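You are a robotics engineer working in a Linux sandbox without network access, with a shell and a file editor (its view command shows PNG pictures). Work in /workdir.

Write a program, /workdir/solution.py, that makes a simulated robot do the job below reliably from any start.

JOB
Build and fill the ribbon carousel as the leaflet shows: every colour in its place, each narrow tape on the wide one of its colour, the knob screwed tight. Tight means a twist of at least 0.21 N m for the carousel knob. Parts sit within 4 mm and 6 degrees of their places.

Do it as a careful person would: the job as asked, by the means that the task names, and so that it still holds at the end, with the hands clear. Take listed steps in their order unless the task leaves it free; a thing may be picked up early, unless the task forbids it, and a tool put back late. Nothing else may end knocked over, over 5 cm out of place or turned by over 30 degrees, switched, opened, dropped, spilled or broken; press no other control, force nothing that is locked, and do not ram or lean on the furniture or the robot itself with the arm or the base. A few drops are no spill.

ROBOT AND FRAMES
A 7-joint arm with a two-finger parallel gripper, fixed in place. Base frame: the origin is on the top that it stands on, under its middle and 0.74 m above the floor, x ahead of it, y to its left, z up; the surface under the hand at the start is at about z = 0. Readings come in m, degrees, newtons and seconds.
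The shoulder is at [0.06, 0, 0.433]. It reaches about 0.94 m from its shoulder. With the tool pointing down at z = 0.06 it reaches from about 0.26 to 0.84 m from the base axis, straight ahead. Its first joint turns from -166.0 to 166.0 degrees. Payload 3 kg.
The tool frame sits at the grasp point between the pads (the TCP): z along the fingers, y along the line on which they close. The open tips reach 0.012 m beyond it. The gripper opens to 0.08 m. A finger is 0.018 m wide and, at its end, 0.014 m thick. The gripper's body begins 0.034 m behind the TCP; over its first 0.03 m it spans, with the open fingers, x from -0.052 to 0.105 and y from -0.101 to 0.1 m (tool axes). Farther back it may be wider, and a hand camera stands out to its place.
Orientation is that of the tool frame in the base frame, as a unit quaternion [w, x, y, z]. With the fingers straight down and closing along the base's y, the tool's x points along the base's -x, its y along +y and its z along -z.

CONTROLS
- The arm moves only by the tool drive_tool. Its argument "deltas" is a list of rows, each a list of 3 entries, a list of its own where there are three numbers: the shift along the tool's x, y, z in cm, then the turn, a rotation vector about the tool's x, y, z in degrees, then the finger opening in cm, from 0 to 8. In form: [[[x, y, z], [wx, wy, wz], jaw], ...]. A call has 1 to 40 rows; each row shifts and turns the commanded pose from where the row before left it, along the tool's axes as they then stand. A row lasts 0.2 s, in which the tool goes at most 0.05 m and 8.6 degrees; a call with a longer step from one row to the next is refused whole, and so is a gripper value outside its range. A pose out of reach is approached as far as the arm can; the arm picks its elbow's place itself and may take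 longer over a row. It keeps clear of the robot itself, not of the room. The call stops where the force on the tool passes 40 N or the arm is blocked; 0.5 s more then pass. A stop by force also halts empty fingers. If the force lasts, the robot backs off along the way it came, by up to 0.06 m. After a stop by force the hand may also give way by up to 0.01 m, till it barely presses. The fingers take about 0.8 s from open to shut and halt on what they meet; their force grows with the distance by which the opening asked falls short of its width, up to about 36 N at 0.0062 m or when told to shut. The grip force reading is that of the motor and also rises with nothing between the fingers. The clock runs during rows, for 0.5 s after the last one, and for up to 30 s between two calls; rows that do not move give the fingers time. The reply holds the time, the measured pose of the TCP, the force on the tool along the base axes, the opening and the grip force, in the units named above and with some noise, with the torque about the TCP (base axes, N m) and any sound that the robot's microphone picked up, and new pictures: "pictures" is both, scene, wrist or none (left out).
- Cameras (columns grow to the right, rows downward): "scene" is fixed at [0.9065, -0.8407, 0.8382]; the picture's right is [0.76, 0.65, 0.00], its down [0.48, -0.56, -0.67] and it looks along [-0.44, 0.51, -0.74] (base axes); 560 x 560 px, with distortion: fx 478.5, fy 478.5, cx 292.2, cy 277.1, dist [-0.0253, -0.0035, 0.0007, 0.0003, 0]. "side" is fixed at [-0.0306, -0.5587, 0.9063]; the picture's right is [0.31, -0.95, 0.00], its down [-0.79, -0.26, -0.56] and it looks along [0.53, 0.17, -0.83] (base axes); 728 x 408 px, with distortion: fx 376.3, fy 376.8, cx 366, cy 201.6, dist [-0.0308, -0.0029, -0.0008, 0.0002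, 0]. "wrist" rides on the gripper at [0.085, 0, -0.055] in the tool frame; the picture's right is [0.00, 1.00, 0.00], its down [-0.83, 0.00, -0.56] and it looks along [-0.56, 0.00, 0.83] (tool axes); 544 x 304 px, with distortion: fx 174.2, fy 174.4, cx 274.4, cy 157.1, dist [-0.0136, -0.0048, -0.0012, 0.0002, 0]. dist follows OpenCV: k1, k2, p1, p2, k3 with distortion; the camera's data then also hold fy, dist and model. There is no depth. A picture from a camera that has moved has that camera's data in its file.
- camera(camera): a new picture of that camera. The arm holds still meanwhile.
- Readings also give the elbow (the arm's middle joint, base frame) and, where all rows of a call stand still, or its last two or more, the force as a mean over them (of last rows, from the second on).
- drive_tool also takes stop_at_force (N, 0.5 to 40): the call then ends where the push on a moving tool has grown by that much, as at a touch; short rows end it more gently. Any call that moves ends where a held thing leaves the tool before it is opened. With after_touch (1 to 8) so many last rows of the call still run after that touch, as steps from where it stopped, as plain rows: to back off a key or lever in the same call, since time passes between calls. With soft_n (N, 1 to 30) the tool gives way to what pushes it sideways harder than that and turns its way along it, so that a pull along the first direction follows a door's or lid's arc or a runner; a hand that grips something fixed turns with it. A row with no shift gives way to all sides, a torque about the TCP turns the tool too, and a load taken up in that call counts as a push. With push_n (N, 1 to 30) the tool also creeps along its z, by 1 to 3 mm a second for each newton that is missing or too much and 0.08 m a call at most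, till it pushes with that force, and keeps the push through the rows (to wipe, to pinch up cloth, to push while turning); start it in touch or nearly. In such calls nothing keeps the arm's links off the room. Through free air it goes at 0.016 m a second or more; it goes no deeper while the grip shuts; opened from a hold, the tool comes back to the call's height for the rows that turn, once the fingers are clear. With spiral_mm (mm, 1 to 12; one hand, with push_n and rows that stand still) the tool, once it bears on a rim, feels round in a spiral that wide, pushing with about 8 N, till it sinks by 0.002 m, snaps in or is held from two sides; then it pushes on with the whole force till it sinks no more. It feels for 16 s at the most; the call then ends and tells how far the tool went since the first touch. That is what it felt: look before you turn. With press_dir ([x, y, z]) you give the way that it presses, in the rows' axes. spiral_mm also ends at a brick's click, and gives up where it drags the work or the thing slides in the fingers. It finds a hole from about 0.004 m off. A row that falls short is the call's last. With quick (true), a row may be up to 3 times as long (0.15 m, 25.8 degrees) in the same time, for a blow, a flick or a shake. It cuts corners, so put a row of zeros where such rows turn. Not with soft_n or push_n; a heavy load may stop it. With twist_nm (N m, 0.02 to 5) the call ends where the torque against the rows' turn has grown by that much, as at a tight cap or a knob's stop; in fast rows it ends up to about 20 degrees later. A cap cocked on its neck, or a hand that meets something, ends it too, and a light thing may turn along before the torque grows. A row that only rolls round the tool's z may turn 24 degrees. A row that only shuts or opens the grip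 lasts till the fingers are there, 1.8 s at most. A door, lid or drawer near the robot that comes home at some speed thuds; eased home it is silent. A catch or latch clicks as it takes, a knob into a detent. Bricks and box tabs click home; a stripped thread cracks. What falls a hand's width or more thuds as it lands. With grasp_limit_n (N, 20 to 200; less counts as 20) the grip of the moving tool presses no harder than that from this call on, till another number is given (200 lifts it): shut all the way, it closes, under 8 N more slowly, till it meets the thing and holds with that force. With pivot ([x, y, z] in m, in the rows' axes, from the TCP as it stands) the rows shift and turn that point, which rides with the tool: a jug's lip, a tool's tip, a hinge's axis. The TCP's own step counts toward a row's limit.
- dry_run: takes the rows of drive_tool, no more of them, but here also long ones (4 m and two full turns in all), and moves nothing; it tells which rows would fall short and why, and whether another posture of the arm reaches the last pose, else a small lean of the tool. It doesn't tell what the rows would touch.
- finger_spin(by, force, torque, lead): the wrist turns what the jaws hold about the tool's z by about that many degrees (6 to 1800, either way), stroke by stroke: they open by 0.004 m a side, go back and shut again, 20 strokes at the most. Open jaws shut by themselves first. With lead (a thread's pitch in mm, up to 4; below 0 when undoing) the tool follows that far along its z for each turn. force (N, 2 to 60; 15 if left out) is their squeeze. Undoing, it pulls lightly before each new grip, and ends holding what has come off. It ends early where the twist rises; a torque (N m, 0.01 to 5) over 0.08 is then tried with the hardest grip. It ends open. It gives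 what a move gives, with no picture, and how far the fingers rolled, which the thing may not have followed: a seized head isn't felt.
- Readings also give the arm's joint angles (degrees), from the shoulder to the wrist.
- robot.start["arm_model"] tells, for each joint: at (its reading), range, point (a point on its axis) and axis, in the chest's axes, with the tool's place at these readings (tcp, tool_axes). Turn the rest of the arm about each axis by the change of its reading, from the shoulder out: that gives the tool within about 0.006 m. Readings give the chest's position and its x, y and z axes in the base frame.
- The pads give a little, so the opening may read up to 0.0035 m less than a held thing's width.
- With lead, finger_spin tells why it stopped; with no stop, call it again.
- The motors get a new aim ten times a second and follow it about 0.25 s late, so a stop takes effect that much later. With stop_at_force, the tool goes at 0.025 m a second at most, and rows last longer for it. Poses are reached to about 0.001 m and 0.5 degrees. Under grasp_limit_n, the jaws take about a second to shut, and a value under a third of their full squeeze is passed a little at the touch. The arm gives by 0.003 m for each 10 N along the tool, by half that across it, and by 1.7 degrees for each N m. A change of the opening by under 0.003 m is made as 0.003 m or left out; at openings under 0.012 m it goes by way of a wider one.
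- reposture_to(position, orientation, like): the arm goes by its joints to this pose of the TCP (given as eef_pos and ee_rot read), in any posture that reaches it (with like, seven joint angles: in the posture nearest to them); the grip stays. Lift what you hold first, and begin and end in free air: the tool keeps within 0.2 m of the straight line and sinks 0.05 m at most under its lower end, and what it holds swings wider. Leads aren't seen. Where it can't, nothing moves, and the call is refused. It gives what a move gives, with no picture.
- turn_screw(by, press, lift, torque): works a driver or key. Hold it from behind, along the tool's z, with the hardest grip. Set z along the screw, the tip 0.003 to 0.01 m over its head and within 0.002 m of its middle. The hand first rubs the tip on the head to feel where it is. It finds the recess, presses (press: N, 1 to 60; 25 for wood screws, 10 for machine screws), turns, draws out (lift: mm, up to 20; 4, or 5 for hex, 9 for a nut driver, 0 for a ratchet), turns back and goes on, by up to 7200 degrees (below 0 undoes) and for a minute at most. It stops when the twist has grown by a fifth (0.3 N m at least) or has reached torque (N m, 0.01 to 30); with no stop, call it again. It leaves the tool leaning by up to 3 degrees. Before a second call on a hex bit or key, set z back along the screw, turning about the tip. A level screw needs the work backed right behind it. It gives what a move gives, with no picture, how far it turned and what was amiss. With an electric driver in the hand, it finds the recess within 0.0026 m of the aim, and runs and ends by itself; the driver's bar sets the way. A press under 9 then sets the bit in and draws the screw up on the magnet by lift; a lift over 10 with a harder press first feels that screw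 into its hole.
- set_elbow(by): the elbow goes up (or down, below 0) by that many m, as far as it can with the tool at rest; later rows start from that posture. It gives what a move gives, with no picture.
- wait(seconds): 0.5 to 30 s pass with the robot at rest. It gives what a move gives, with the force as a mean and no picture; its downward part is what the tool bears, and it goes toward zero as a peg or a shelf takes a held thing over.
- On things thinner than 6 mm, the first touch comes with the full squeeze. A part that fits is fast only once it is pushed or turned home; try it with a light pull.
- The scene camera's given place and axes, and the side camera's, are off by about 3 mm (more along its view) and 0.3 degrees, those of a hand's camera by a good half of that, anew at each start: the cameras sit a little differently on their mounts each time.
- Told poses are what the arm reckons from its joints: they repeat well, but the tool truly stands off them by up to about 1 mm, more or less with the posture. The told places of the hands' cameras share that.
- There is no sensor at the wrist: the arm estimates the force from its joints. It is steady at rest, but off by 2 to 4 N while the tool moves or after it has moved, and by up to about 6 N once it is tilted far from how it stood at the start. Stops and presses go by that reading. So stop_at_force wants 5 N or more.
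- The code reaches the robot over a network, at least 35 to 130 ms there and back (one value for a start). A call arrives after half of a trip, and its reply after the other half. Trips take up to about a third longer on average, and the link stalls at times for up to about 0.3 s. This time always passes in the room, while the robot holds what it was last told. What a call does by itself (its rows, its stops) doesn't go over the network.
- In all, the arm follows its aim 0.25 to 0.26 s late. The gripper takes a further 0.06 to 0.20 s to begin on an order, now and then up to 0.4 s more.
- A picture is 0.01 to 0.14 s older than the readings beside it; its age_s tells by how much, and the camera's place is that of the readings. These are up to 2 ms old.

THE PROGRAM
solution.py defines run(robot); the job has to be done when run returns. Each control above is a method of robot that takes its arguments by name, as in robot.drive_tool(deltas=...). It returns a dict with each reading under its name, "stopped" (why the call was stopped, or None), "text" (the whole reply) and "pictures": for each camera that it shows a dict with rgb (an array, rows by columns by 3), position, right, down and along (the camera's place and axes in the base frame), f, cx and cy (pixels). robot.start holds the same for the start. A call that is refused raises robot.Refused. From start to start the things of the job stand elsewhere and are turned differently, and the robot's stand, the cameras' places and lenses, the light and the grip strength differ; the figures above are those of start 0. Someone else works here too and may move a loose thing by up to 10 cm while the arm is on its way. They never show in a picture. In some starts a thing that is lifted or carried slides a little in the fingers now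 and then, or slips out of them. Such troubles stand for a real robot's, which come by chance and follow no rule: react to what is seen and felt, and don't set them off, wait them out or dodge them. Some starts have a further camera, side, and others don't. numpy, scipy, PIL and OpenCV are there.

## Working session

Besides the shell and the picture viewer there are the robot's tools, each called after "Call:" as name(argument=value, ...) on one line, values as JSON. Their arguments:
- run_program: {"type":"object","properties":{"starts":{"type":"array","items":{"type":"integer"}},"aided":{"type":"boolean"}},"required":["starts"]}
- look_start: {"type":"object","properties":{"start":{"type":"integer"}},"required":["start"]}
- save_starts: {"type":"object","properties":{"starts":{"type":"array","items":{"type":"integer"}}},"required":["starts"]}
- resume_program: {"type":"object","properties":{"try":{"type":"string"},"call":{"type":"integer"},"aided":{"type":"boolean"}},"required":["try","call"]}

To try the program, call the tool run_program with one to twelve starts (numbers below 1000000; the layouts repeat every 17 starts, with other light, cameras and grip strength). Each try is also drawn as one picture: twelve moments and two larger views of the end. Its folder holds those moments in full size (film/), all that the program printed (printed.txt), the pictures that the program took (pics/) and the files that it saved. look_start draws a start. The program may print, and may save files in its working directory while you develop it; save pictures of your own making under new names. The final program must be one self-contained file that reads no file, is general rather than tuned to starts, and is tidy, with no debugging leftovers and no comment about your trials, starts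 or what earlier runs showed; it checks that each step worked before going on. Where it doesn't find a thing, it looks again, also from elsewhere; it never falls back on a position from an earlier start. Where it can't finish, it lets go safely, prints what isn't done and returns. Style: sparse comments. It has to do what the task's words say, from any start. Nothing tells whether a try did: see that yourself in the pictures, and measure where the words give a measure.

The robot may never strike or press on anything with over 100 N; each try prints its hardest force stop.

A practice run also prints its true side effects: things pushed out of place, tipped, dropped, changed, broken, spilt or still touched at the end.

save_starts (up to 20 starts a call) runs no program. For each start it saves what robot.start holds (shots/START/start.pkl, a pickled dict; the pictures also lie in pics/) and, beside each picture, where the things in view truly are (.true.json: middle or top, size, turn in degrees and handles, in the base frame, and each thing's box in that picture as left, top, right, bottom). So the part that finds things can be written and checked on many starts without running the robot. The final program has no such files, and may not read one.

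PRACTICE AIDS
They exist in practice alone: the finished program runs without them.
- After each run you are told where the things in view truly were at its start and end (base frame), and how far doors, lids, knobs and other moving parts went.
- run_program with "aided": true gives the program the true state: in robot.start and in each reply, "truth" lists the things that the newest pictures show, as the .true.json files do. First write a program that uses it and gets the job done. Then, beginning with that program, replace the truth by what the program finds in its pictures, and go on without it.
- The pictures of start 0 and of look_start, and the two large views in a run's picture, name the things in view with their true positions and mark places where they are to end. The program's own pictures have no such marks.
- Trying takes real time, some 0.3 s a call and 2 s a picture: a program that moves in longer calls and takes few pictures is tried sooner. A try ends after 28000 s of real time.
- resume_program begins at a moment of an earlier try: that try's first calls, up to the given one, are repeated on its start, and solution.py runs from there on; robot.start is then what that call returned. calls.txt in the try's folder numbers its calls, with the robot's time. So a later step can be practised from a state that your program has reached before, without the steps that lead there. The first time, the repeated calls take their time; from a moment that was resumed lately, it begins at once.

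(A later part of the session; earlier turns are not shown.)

View /workdir/view/b.png

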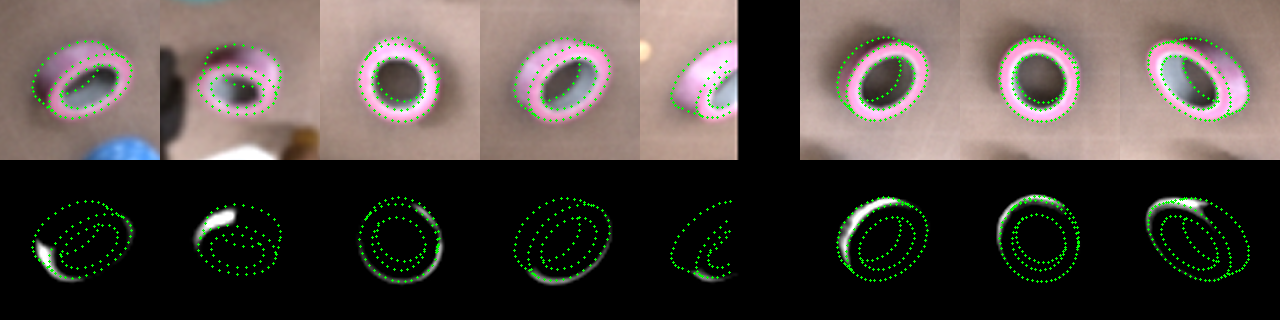

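```bash
cd /workdir && wc -l src/* && cat build.sh && cat src/a_head.py src/b_see.py
```

```text
  242 src/a_head.py
  308 src/b_see.py
  357 src/c_world.py
  169 src/d_arm.py
  310 src/e_plan.py
  454 src/f_job.py
  118 src/z_debug.py
 1958 total
#!/bin/bash
cd /workdir; cat src/*.py > core.py; [ "$1" = "-n" ] || cp core.py solution.py; python3 -m py_compile core.py
"""Builds and fills the ribbon carousel: dowels, spools, deck, tapes, sleeve and knob."""
import copy
import math
from collections import namedtuple
from functools import cached_property
from itertools import groupby

import cv2
import numpy as np
from scipy.optimize import linear_sum_assignment
from scipy.sparse.csgraph import dijkstra
from scipy.spatial.transform import Rotation

MM = 0.001
X, Y, Z = np.eye(3)
MAT_TOP = 0.009


class Trouble(Exception):
    """A step did not work."""


class HemmedIn(Trouble):
    """The hand has no way to a part."""


# ---------------------------------------------------------------- geometry

def unit(v):
    return v / (np.linalg.norm(v, axis=-1, keepdims=True) + 1e-12)


def turn(vector):
    """Rotation matrix of a rotation vector in degrees."""
    return Rotation.from_rotvec(np.asarray(vector, float), degrees=True).as_matrix()


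def rotvec(R):
    return Rotation.from_matrix(R).as_rotvec(degrees=True)


def angle(a, b):
    return math.degrees(math.acos(np.clip(unit(a) @ unit(b), -1, 1)))


def bearing(v):
    return math.degrees(math.atan2(v[1], v[0]))


def swing(a, b):
    """Shortest rotation that takes direction a to b."""
    axis = np.cross(a, b)
    if np.linalg.norm(axis) < 1e-9:
        axis = np.cross(a, X if abs(a[0]) < 0.9 else Y)
    return turn(unit(axis) * angle(a, b))


def circle(radius, z, count, start=0.0):
    a = start + np.arange(count) * 2 * np.pi / count
    return np.c_[radius * np.cos(a), radius * np.sin(a), np.full(count, z)]


def lattice(*ranges):
    return np.stack(np.meshgrid(*ranges, indexing="ij"), -1).reshape(-1, len(ranges))


def span(half, step):
    n = int(half / step)
    return np.arange(-n, n + 1) * step


def ramp(value, low, high):
    return np.clip((value - low) / (high - low), 0, 1)


class Pose:
    def __init__(self, p=(0, 0, 0), R=np.eye(3)):
        self.p, self.R = np.array(p, float), np.array(R, float)

    def __call__(self, points):
        return np.asarray(points) @ self.R.T + self.p

    def __matmul__(self, other):
        return Pose(self(other.p), self.R @ other.R)

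    def local(self, points):
        return (np.asarray(points) - self.p) @ self.R

    def inverse(self):
        return Pose(-self.p @ self.R, self.R.T)

    def shifted(self, by):
        return Pose(self.p + by, self.R)

    @property
    def axis(self):
        return self.R[:, 2]


def alike(a, b, shift, spin):
    return np.linalg.norm(a.p - b.p) < shift and np.linalg.norm(rotvec(a.R @ b.R.T)) < spin


# ---------------------------------------------------------------- shapes

class Lathe:
    """A turned body, in mm: its outline as (radius, height) from the foot up."""

    def __init__(self, outline, bore=0.0, at=(0, 0), soft=(), marks=()):
        self.r, self.z = np.array(outline, float).T * MM
        self.bore, self.at = bore * MM, np.array([at[0], at[1], 0]) * MM
        self.soft, self.top, self.broad = soft, self.z[-1], self.r[-1] > 0.02
        self.marks = [np.array(m, float) * MM for m in marks]
        if bore:
            self.marks += [np.array([0, 0, self.bore, z]) for z in self.z[[0, -1]]]

    def holds(self, points, margin):
        r = np.hypot(points[..., 0] - self.at[0], points[..., 1] - self.at[1])
        z = points[..., 2]
        solid = (r < np.interp(z, self.z, self.r) - margin) & (z > self.z[0] + margin) & (z < self.z[-1] - margin)
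        return solid & (r > self.bore + margin) if self.bore else solid

    def distance(self, points):
        side = np.hypot(points[..., 0] - self.at[0], points[..., 1] - self.at[1]) - self.r.max()
        over = np.maximum(points[..., 2] - self.z[-1], self.z[0] - points[..., 2])
        return np.hypot(np.maximum(side, 0), np.maximum(over, 0)) + np.minimum(np.maximum(side, over), 0)

    def skin(self):
        rings = [(np.interp(z, self.z, self.r), z) for z in np.linspace(*self.z[[0, -1]], 2 + int(np.ptp(self.z) / 0.008))]
        rings += [(r, self.z[-1]) for r in np.arange(self.r[-1] - 0.008, 0, -0.008)]
        return np.vstack([circle(r, z, int(np.clip(r / MM, 8, 72))) for r, z in rings]) + self.at

    def edges(self, eye, step):
        """Points and tangents of the rims and limbs that an eye at that place would see as lines."""
        eye = eye - self.at
        normals = np.c_[np.r_[0, np.diff(self.z), 0], np.r_[-1, -np.diff(self.r), 1]]
        points, tangents = [], []
        rings = [(0, 0, r, z) for r, z in zip(self.r, self.z)] + self.marks
        for i, (x, y, r, z) in enumerate(rings):
            out = circle(1, 0, int(np.clip(2 * np.pi * r / step, 10, 90)))
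            ring = out * r + (x, y, z)
            if i in self.soft:
                facing = [((out * nr + Z * nz) * (eye - ring)).sum(1) for nr, nz in normals[i:i + 2]]
                keep = facing[0] * facing[1] < 0
                out, ring = out[keep], ring[keep]
            points.append(ring)
            tangents.append(np.c_[-out[:, 1], out[:, 0], out[:, 2]])
        for r0, r1, z0, z1 in zip(self.r, self.r[1:], self.z, self.z[1:]):
            cos = (r0 + (r1 - r0) / max(z1 - z0, 1e-6) * (eye[2] - z0)) / (math.hypot(*eye[:2]) + 1e-9)
            if z1 - z0 < 0.5 * MM or abs(cos) >= 1:
                continue
            count = max(1, round((z1 - z0) / step))
            for a in math.atan2(eye[1], eye[0]) + np.array([1, -1]) * math.acos(cos):
                out = np.array([math.cos(a), math.sin(a), 0])
                along = out * (r1 - r0) + Z * (z1 - z0)
                points.append(out * r0 + Z * z0 + np.outer((np.arange(count) + 0.5) / count, along))
                tangents.append(np.tile(unit(along), (count, 1)))
        return np.vstack(points) + self.at, np.vstack(tangents)


class Block:
    """A box between two corners, in mm."""

    def __init__(self, low, high):
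        self.low, self.high = np.array(low) * MM, np.array(high) * MM
        self.top, self.broad = self.high[2], True
        self.levels = [self.high[2]] + [self.low[2]] * (high[2] - low[2] > 10)

    def holds(self, points, margin):
        return ((points > self.low + margin) & (points < self.high - margin)).all(-1)

    def distance(self, points):
        out = np.maximum(self.low - points, points - self.high)
        return np.linalg.norm(np.maximum(out, 0), axis=-1) + np.minimum(out.max(-1), 0)

    def skin(self):
        step = max(0.006, (self.high - self.low).max() / 32)
        xs, ys = (np.linspace(a, b, 2 + int((b - a) / step)) for a, b in zip(self.low[:2], self.high[:2]))
        return lattice(xs, ys, self.high[2:])

    def edges(self, eye, step):
        points, tangents = [], []
        for k in (0, 1):
            ranges = [(self.low[0], self.high[0]), (self.low[1], self.high[1]), self.levels]
            ranges[k] = np.arange(self.low[k] + step / 2, self.high[k], 2 * step)
            points.append(lattice(*ranges))
            tangents.append(np.tile(np.eye(3)[k], (len(points[-1]), 1)))
        return np.vstack(points), np.vstack(tangents)


class Shape:
    """Bodies about the foot of an upright axis; they are painted outside the radius `plain` (mm)."""

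    def __init__(self, bodies, radius, height, plain=0.0):
        self.bodies = bodies
        self.radius, self.height, self.plain = radius * MM, height * MM, plain * MM
        self.middle = Z * self.height / 2
        self.size = math.hypot(self.radius, self.height / 2)

    def holds(self, points, margin=0.0):
        return np.any([body.holds(points, margin) for body in self.bodies], axis=0)

    def distance(self, points):
        return np.min([body.distance(points) for body in self.bodies], axis=0)

    @cached_property
    def skin(self):
        return np.vstack([body.skin() for body in self.bodies])

    def edges(self, eye, step):
        parts = [body.edges(eye, step) for body in self.bodies]
        return np.vstack([p for p, _ in parts]), np.vstack([t for _, t in parts])

    def resting(self, place, R, floor):
        """The pose, turned by R, whose middle is over `place` and which touches the floor."""
        cos = R[2, 2]
        sin = math.sqrt(max(0.0, 1 - cos * cos))
        lathe = self.bodies[0]
        lowest = (lathe.z * cos - lathe.r * sin).min() if isinstance(lathe, Lathe) else 0.0
        middle = R @ self.middle
        return Pose([place[0] - middle[0], place[1] - middle[1], floor - lowest], R)


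HOLES = circle(62, 0, 4)[:, :2]
PEGS = circle(54, 0, 4, np.pi / 4)[:, :2]
RACK_HOLES = np.outer((-67.5, -22.5, 22.5, 67.5), X) * MM

DISC = Lathe([(92.5, 9), (92.5, 21)], soft=(0,), marks=[(x, y, 4.25, 21) for x, y in HOLES])
BASE = Shape([DISC, Lathe([(12, 21), (12, 53)]), Lathe([(4, 53), (4, 132), (2.4, 135)], soft=(1,))], 92.5, 135)
DECK = Shape([Lathe([(80, 0), (80, 5.5)], soft=(0,), marks=[(x, y, 5.5, 5.5) for x, y in HOLES]),
              Lathe([(10.9, 5.5), (10.9, 35)], bore=4.5)]
             + [Lathe([(14.4, 5.5), (14.4, 47.3), (12, 50.9)], at=at, soft=(1,)) for at in PEGS], 80, 51)
DOWEL = Shape([Lathe([(3.2, 0), (4.8, 2.5), (4.8, 55.5), (3.2, 58)], soft=(1, 2))], 5, 58)
SPOOL = Shape([Lathe([(26, 0), (26, 26)], bore=5.5, marks=[(0, 0, 14.2, 0), (0, 0, 14.2, 26)])], 26, 26, plain=14.2)
WIDE = Shape([Lathe([(22, 0), (22, 25)], bore=15)], 22, 25, plain=17)
NARROW = Shape([Lathe([(22, 0), (22, 15)], bore=15)], 22, 15, plain=17)
SLEEVE = Shape([Lathe([(11, 0), (11, 33.8)], bore=4.4)], 11, 33.8, plain=5)
KNOB = Shape([Lathe([(9, 0), (9, 15.2), (13.6, 15.3), (15.6, 19), (15.6, 30.6), (12.5, 33.2), (6.2, 35)],
                    soft=range(1, 7))], 15.6, 35)
RACK = Shape([Block((-80, -13, 0), (80, 13, 16))] + [Lathe([(5.4, 15.8), (5.4, 16)], at=at / MM) for at in RACK_HOLES], 81, 16)
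MAT = Shape([Block((-380, -225, -9), (380, 105, 0))], 440, 0)


# ---------------------------------------------------------------- seeing

# hue, its tolerance, least saturation
PAINTS = {"red": (348, 16, 0.38), "orange": (27, 12, 0.5), "teal": (182, 18, 0.28), "purple": (268, 24, 0.25),
          "pink": (333, 18, 0.26), "yellow": (50, 11, 0.4), "green": (136, 26, 0.24), "blue": (211, 16, 0.28)}
OPPONENT = np.float32([[1 / 3, 0.8, 0.4], [1 / 3, -0.8, 0.4], [1 / 3, 0, -0.8]])
RAY_STEPS = np.r_[1.2, 2.4, 4:40:2.5, 40:150:5] * MM
< truncated lines 290-312 >
...(self.rgb, (0, 0), 0.7) @ OPPONENT

    def correct(self, mount, gain):
        self.camera, self.gain, self.maps = self.told @ mount, np.float32(gain), {}
        return self

    def project(self, points):
        local = self.camera.local(points)
        depth = np.maximum(local[..., 2], 1e-3)
        x, y = np.clip(local[..., 0] / depth, -2, 2), np.clip(local[..., 1] / depth, -2, 2)
        k1, k2, p1, p2 = self.dist[:4]
        r2 = x * x + y * y
        bend = 1 + k1 * r2 + k2 * r2 * r2
        return np.stack([x * bend + 2 * p1 * x * y + p2 * (r2 + 2 * x * x),
                         y * bend + p1 * (r2 + 2 * y * y) + 2 * p2 * x * y], -1) * self.f + self.centre

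    def frames(self, pixels, border=2):
        height, width = self.rgb.shape[:2]
        return ((pixels > border) & (pixels < (width - 1 - border, height - 1 - border))).all(-1)

    def pixel_size(self, point):
        return max(self.camera.local(point)[2], 0.02) / self.f[0]

    @staticmethod
    def read(image, pixels):
        shape = pixels.shape[:-1]
        if not pixels.size:
            return np.zeros(shape + image.shape[2:], np.float32)
        grid = np.float32(pixels).reshape(-1, shape[-1], 2)
        rows = [cv2.remap(image, grid[i:i + 30000], None, cv2.INTER_LINEAR) for i in range(0, len(grid), 30000)]
        return np.concatenate(rows).reshape(shape + image.shape[2:])

    def lines(self, blur):
        """Strength and doubled direction of the colour edges."""
        if 0 not in self.maps:
            gx, gy = (cv2.Sobel(self.colour, cv2.CV_32F, dx, 1 - dx, scale=1 / 8) for dx in (1, 0))
            xx, yy, xy = (gx * gx).sum(2), (gy * gy).sum(2), (gx * gy).sum(2)
            floor = (0.035 * (cv2.GaussianBlur(self.colour[..., 0], (0, 0), 3) + 30)) ** 2
            self.maps[0] = np.dstack([xx - yy, 2 * xy]) / (xx + yy + floor)[..., None]
        if blur not in self.maps:
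            self.maps[blur] = cv2.GaussianBlur(self.maps[0], (0, 0), blur)
        return self.maps[blur]

    def paint(self, name):
        """How well each pixel goes with a paint, from 0 to 1."""
        if name not in self.maps:
            if "hsv" not in self.maps:
                balanced = cv2.GaussianBlur(self.rgb, (0, 0), 0.8) * self.gain / 255
                self.maps["hsv"] = cv2.split(cv2.cvtColor(balanced, cv2.COLOR_RGB2HSV))
            hue, saturation, value = self.maps["hsv"]

            def off(middle):
                return np.abs((hue - middle + 180) % 360 - 180)

            def around(image):
                return cv2.medianBlur(np.uint8(np.clip(image * 200, 0, 255)), 51) / np.float32(200)

            if name in PAINTS:
                middle, width, least = PAINTS[name]
                match = ramp(off(middle), 1.6 * width, 0.8 * width) * ramp(saturation, least - 0.08, least + 0.06)
            elif name == "wood":
                # The mat has nearly the same hue, but less yellow in it.
                yellow = saturation * ramp(hue, 0, 60) * (hue < 60)
                mat = np.clip(np.percentile(np.append(yellow[(off(31) < 20) & (saturation > 0.12)], 0.1), 35), 0.06, 0.13)
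                match = (ramp(off(31), 16, 8) * ramp(yellow - mat, 0.035, 0.085)
                         * ramp(yellow - np.minimum(around(yellow), mat + 0.05), 0.02, 0.06))
            elif name == "white":
                match = ramp(saturation, 0.35, 0.2) * ramp(value / (around(value) + 0.02), 0.7, 1.2)
            else:
                # Brown is redder and darker than what lies around it.
                red = 0.3 + saturation * np.cos(np.radians(np.minimum(off(0) * 1.5, 180))) * 0.8
                match = (ramp(off(20), 26, 14) * ramp(saturation, 0.14, 0.24) * ramp(red - around(red), 0.025, 0.09)
                         * ramp(value / (around(value) + 0.02), 1.2, 0.95))
            self.maps[name] = np.float32(match)
        return self.maps[name]

    def clutter(self):
        """How far edges of all directions meet around each pixel."""
        field = self.lines(0)
        return 4 * (cv2.GaussianBlur(np.linalg.norm(field, axis=2), (0, 0), 3) - np.linalg.norm(self.lines(3), axis=2))

    def uncovered(self, things, paint=None):
        """0 for pixels that show a finger or one of the things (given a paint: one that bears it), else 1."""
        mask = np.ones(self.rgb.shape[:2], np.float32)
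        hulls = [(pose(body.skin()), paint) for shape, pose in things for body in shape.bodies]
        if self.hand:
            outline = lattice((-0.011, 0.011), self.hand.opening / 2 + np.array([0, 0.018]), (-0.04, 0.013))
            hulls += [(self.hand.pose(outline * (1, side, 1)), None) for side in (1, -1)]
        for points, paint in hulls:
            points = points[self.camera.local(points)[:, 2] > 0.02]
            if len(points) > 2:
                hull = cv2.convexHull(np.int32(self.project(points).round()))
                inside = cv2.fillConvexPoly(np.zeros(mask.shape, np.uint8), hull, 1)
                if not paint or cv2.mean(self.paint(paint), inside)[0] > 0.25:
                    mask[inside > 0] = 0
        return cv2.erode(mask, np.ones((5, 5), np.uint8))

    def besides(self, things):
        """A copy of the view in which the edges and the paint of known things don't count."""
        fresh = np.ones(self.rgb.shape[:2], np.float32)
        for shape, pose in things:
            columns, rows = np.int32(self.outline(shape, pose)[1].round()).T
            fresh[rows, columns] = 0
        view = copy.copy(self)
        view.known, view.maps = things, {0: self.lines(0) * cv2.erode(fresh, np.ones((4, 4), np.uint8))[..., None]}
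        return view

    def free(self, paint):
        if ("free", paint) not in self.maps:
            self.maps["free", paint] = self.uncovered(self.known, paint)
        return self.maps["free", paint]

    def hidden(self, points, things, margin=0.4 * MM):
        """Which points lie behind the hand or one of the things, given as (shape, pose)."""
        rays = points[:, None] + unit(self.camera.p - points)[:, None] * RAY_STEPS[:, None]
        behind = np.zeros(len(points), bool)
        for shape, pose in things:
            if np.linalg.norm(rays[:, ::4] - pose(shape.middle), axis=-1).min(initial=1) < shape.size + 0.02:
                behind |= shape.holds(pose.local(rays), margin).any(1)
        if self.hand:
            near = self.camera.p + unit(points - self.camera.p)[:, None] * np.arange(0.05, 0.13, 0.004)[:, None]
            ahead = np.arange(0.05, 0.13, 0.004) < np.linalg.norm(points - self.camera.p, axis=1)[:, None] - 0.002
            behind |= (in_fingers(self.hand.pose.local(near), self.hand.opening) & ahead).any(1)
        return behind

    def outline(self, shape, pose, others=(), spacing=2.5):
        """The shape's visible edge points (its own axes), their pixels and their normals in the picture."""
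        step = spacing * self.pixel_size(pose(shape.middle))
        points, tangents = shape.edges(pose.local(self.camera.p), step)
        world = pose(points)
        pixels = self.project(world)
        keep = self.frames(pixels) & ~self.hidden(world, [(shape, pose), *others])
        along = unit(self.project(world + 1e-4 * tangents @ pose.R.T) - pixels)
        return points[keep], pixels[keep], np.c_[-along[keep, 1], along[keep, 0]]

    def patches(self, shape, pose, others=()):
        """Pixels that should bear the shape's paint, and pixels in and around it that should not."""
        middle = pose(shape.middle)
        frame = swing(Z, unit(middle - self.camera.p))
        across = np.abs(pose.axis @ frame[:, :2])
        if across.max() > 0.3:
            frame = frame @ turn(Z * bearing(pose.axis @ frame[:, :2]))
        sin = min(1.0, np.linalg.norm(across))
        halo = 0.25 * shape.radius + 2 * self.pixel_size(middle)
        half = (shape.height / 2 * sin + shape.radius * math.sqrt(1 - sin * sin) + halo, shape.radius + halo)
        spots = middle + lattice(np.linspace(-1, 1, 15) * half[0], np.linspace(-1, 1, 14) * half[1]) @ frame[:, :2].T
        rays = spots[:, None] + unit(spots - self.camera.p)[:, None] * np.linspace(-1, 1, 36)[:, None] * shape.size
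        solid = shape.holds(pose.local(rays))
        hit = solid.any(1)
        first = np.where(hit[:, None], rays[np.arange(len(rays)), solid.argmax(1)], spots)
        painted = hit & (np.hypot(*pose.local(first)[:, :2].T) >= shape.plain)
        pixels = self.project(spots)
        keep = self.frames(pixels) & ~self.hidden(first, others)
        bare = pixels[keep & ~painted]
        if shape is SLEEVE:
            # Only its lit top looks white; its dark mouth tells it from the white table.
            painted &= first[:, 2] > first[hit, 2].max(initial=0) - 0.007
            mouth = middle - pose.axis * np.sign(pose.axis @ frame[:, 2]) * shape.height / 2
            if abs(pose.axis @ frame[:, 2]) > 0.5 and not self.hidden(mouth[None], others)[0]:
                bare = np.vstack([bare, np.tile(self.project(mouth), (len(bare), 1))])
        return pixels[keep & painted], bare, (keep & hit).sum() / max(hit.sum(), 1)

    def match(self, shape, paint, pose, shifts=np.zeros((1, 3)), others=(), blur=0):
        """How well edges and paint bear out the pose under each small shift, and how much of it is in sight."""
        _, pixels, normals = self.outline(shape, pose, others, 3.0 if blur else 2.0)
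        on, off, share = self.patches(shape, pose, others) if paint else (pixels, None, 1.0)
        if len(pixels) < 8 or not len(on):
            return np.zeros(len(shifts)), 0.0
        middle = pose(shape.middle)
        moves = (self.project(middle + shifts) - self.project(middle))[:, None]
        doubled = np.c_[normals[:, 0] ** 2 - normals[:, 1] ** 2, 2 * normals[:, 0] * normals[:, 1]]
        score = (self.read(self.lines(blur), pixels + moves) * doubled).sum(2).mean(1)
        if paint:
            telling = self.paint(paint) * self.free(paint) if self.known else self.paint(paint)
            weight = self.read(self.free(paint), on + moves).mean(1) if self.known else 1.0
            tint = self.read(telling, on + moves).mean(1)
            if len(off):
                tint -= weight * self.read(telling, off + moves).mean(1)
            score = (score + tint) / (1 + weight)
        return score, share

    def nearest_edges(self, pixels, normals, reach):
        """Offsets along the normals to the best edge within reach, and weights."""
        steps = np.arange(-reach - 1, reach + 1.01, 0.5)
        line = pixels[:, None] + steps[:, None] * normals[:, None]
        side = np.c_[-normals[:, 1], normals[:, 0]][:, None] * 0.7
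        profile = (self.read(self.colour, line + side) + self.read(self.colour, line - side)) / 2
        slope = np.linalg.norm(profile[:, 2:] - profile[:, :-2], axis=2) / (profile[..., 0].mean(1)[:, None] + 30)
        peak = (slope[:, 1:-1] >= slope[:, 2:]) & (slope[:, 1:-1] >= slope[:, :-2])
        best = (np.sqrt(slope[:, 1:-1]) * peak * np.exp(-0.5 * (steps[2:-2] / reach) ** 2)).argmax(1)
        row = np.arange(len(best))
        a, b, c = (slope[row, best + i] for i in range(3))
        offset = steps[best + 2] + np.clip(0.25 * (a - c) / np.minimum(a - 2 * b + c, -1e-9), -0.3, 0.3)
        return offset, ramp(b, 0.01, 0.08) * peak[row, best]


Slack = namedtuple("Slack", "shift turn frame", defaults=[np.eye(3)])
UPRIGHT = Slack((20, 20, 0.6), (0.2, 0.2, 5))
TILTED = Slack((20, 20, 1), (4, 4, 4))
LOOSE = Slack((20, 20, 4), (12, 12, 12))
FAINT, CLEAR, FAIR, GOOD, SURE = 0.25, 0.35, 0.45, 0.55, 0.65


def adjust(shape, posed, x, views, others, reaches):
    """Draws an outline onto the edges in the views. `posed(x, view)` is its pose; x is in units of its doubt."""
    basis = np.eye(len(x))
    for reach in reaches:
        rows, errors, weights = [], [], []
        for view in views:
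            points, pixels, normals = view.outline(shape, posed(x, view), others)
            if len(points) >= 6:
                offset, weight = view.nearest_edges(pixels, normals, reach)
                nudged = [view.project(posed(x + 1e-3 * e, view)(points)) for e in basis]
                rows.append(((np.array(nudged) - pixels) * normals).sum(2).T / 1e-3)
                errors.append(offset)
                weights.append(weight)
        if not rows:
            break
        J, error, weight = np.vstack(rows), np.concatenate(errors), np.concatenate(weights)
        step = np.zeros(len(x))
        for softness in (1, 0.5, 0.3, 0.3):
            w = weight / (1 + ((error - J @ step) / (softness * reach)) ** 2)
            step = np.linalg.solve(J.T @ (J * w[:, None]) + basis, J.T @ (w * error) - x)
        x = x + step
    return x


def fit(shape, pose, views, slack, others=(), reaches=(3, 2, 1.5, 1.5), prior=None):
    """The pose near the given one that the views bear out best; the slack is in mm and degrees."""
    prior = prior or pose
    scale = np.r_[np.array(slack.shift) * MM, slack.turn]
    pivot = prior(shape.middle)

    def posed(x, _=None):
        R = turn(slack.frame @ (x * scale)[3:]) @ prior.R
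        return Pose(pivot + slack.frame @ (x * scale)[:3] - R @ shape.middle, R)

    x = np.r_[(pose(shape.middle) - pivot) @ slack.frame, rotvec(pose.R @ prior.R.T) @ slack.frame] / scale
    return posed(adjust(shape, posed, x, views, others, reaches))


def calibrate(shape, pose, views):
    """How the wrist camera sits off its told place, and the true pose of an upright shape seen from several sides."""
    def mount(x):
        return Pose(x[:3] * 2 * MM, turn(x[3:6] * 0.3))

    def placed(x):
        return Pose(pose.p + x[6:9] * (20, 20, 0.1) * MM, turn(Z * x[9] * 5) @ pose.R)

    def posed(x, view):
        return view.told @ mount(x).inverse() @ view.told.inverse() @ placed(x)

    x = adjust(shape, posed, np.zeros(10), views, (), (5, 4, 3, 2, 1.5, 1.5))
    return mount(x), placed(x)


def rate(shape, paint, pose, views, others=()):
    """Mean match over the views, or None where too little of the shape is in sight."""
    scores, shares = zip(*(view.match(shape, paint, pose, others=others) for view in views))
    if max(shares) < 0.35:
        return None
    return float(np.average([s[0] for s in scores], weights=np.square(shares)))


def scan(shape, paint, poses, views, half, step, others=()):
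    """Best level shift of each pose within a square; gives (score, pose), the best first."""
    shifts = lattice(span(half, step), span(half, step), [0.0])
    found = []
    for pose in poses:
        total, weight = np.zeros(len(shifts)), 0.0
        for view in views:
            if view.frames(view.project(pose(shape.middle)), -10):
                score, share = view.match(shape, paint, pose, shifts, others, blur=1.0)
                total, weight = total + score * share, weight + share
        if weight > 0.25:
            found.append((total.max() / max(weight, 0.6), pose.shifted(shifts[total.argmax()])))
    return sorted(found, key=lambda item: -item[0])
```

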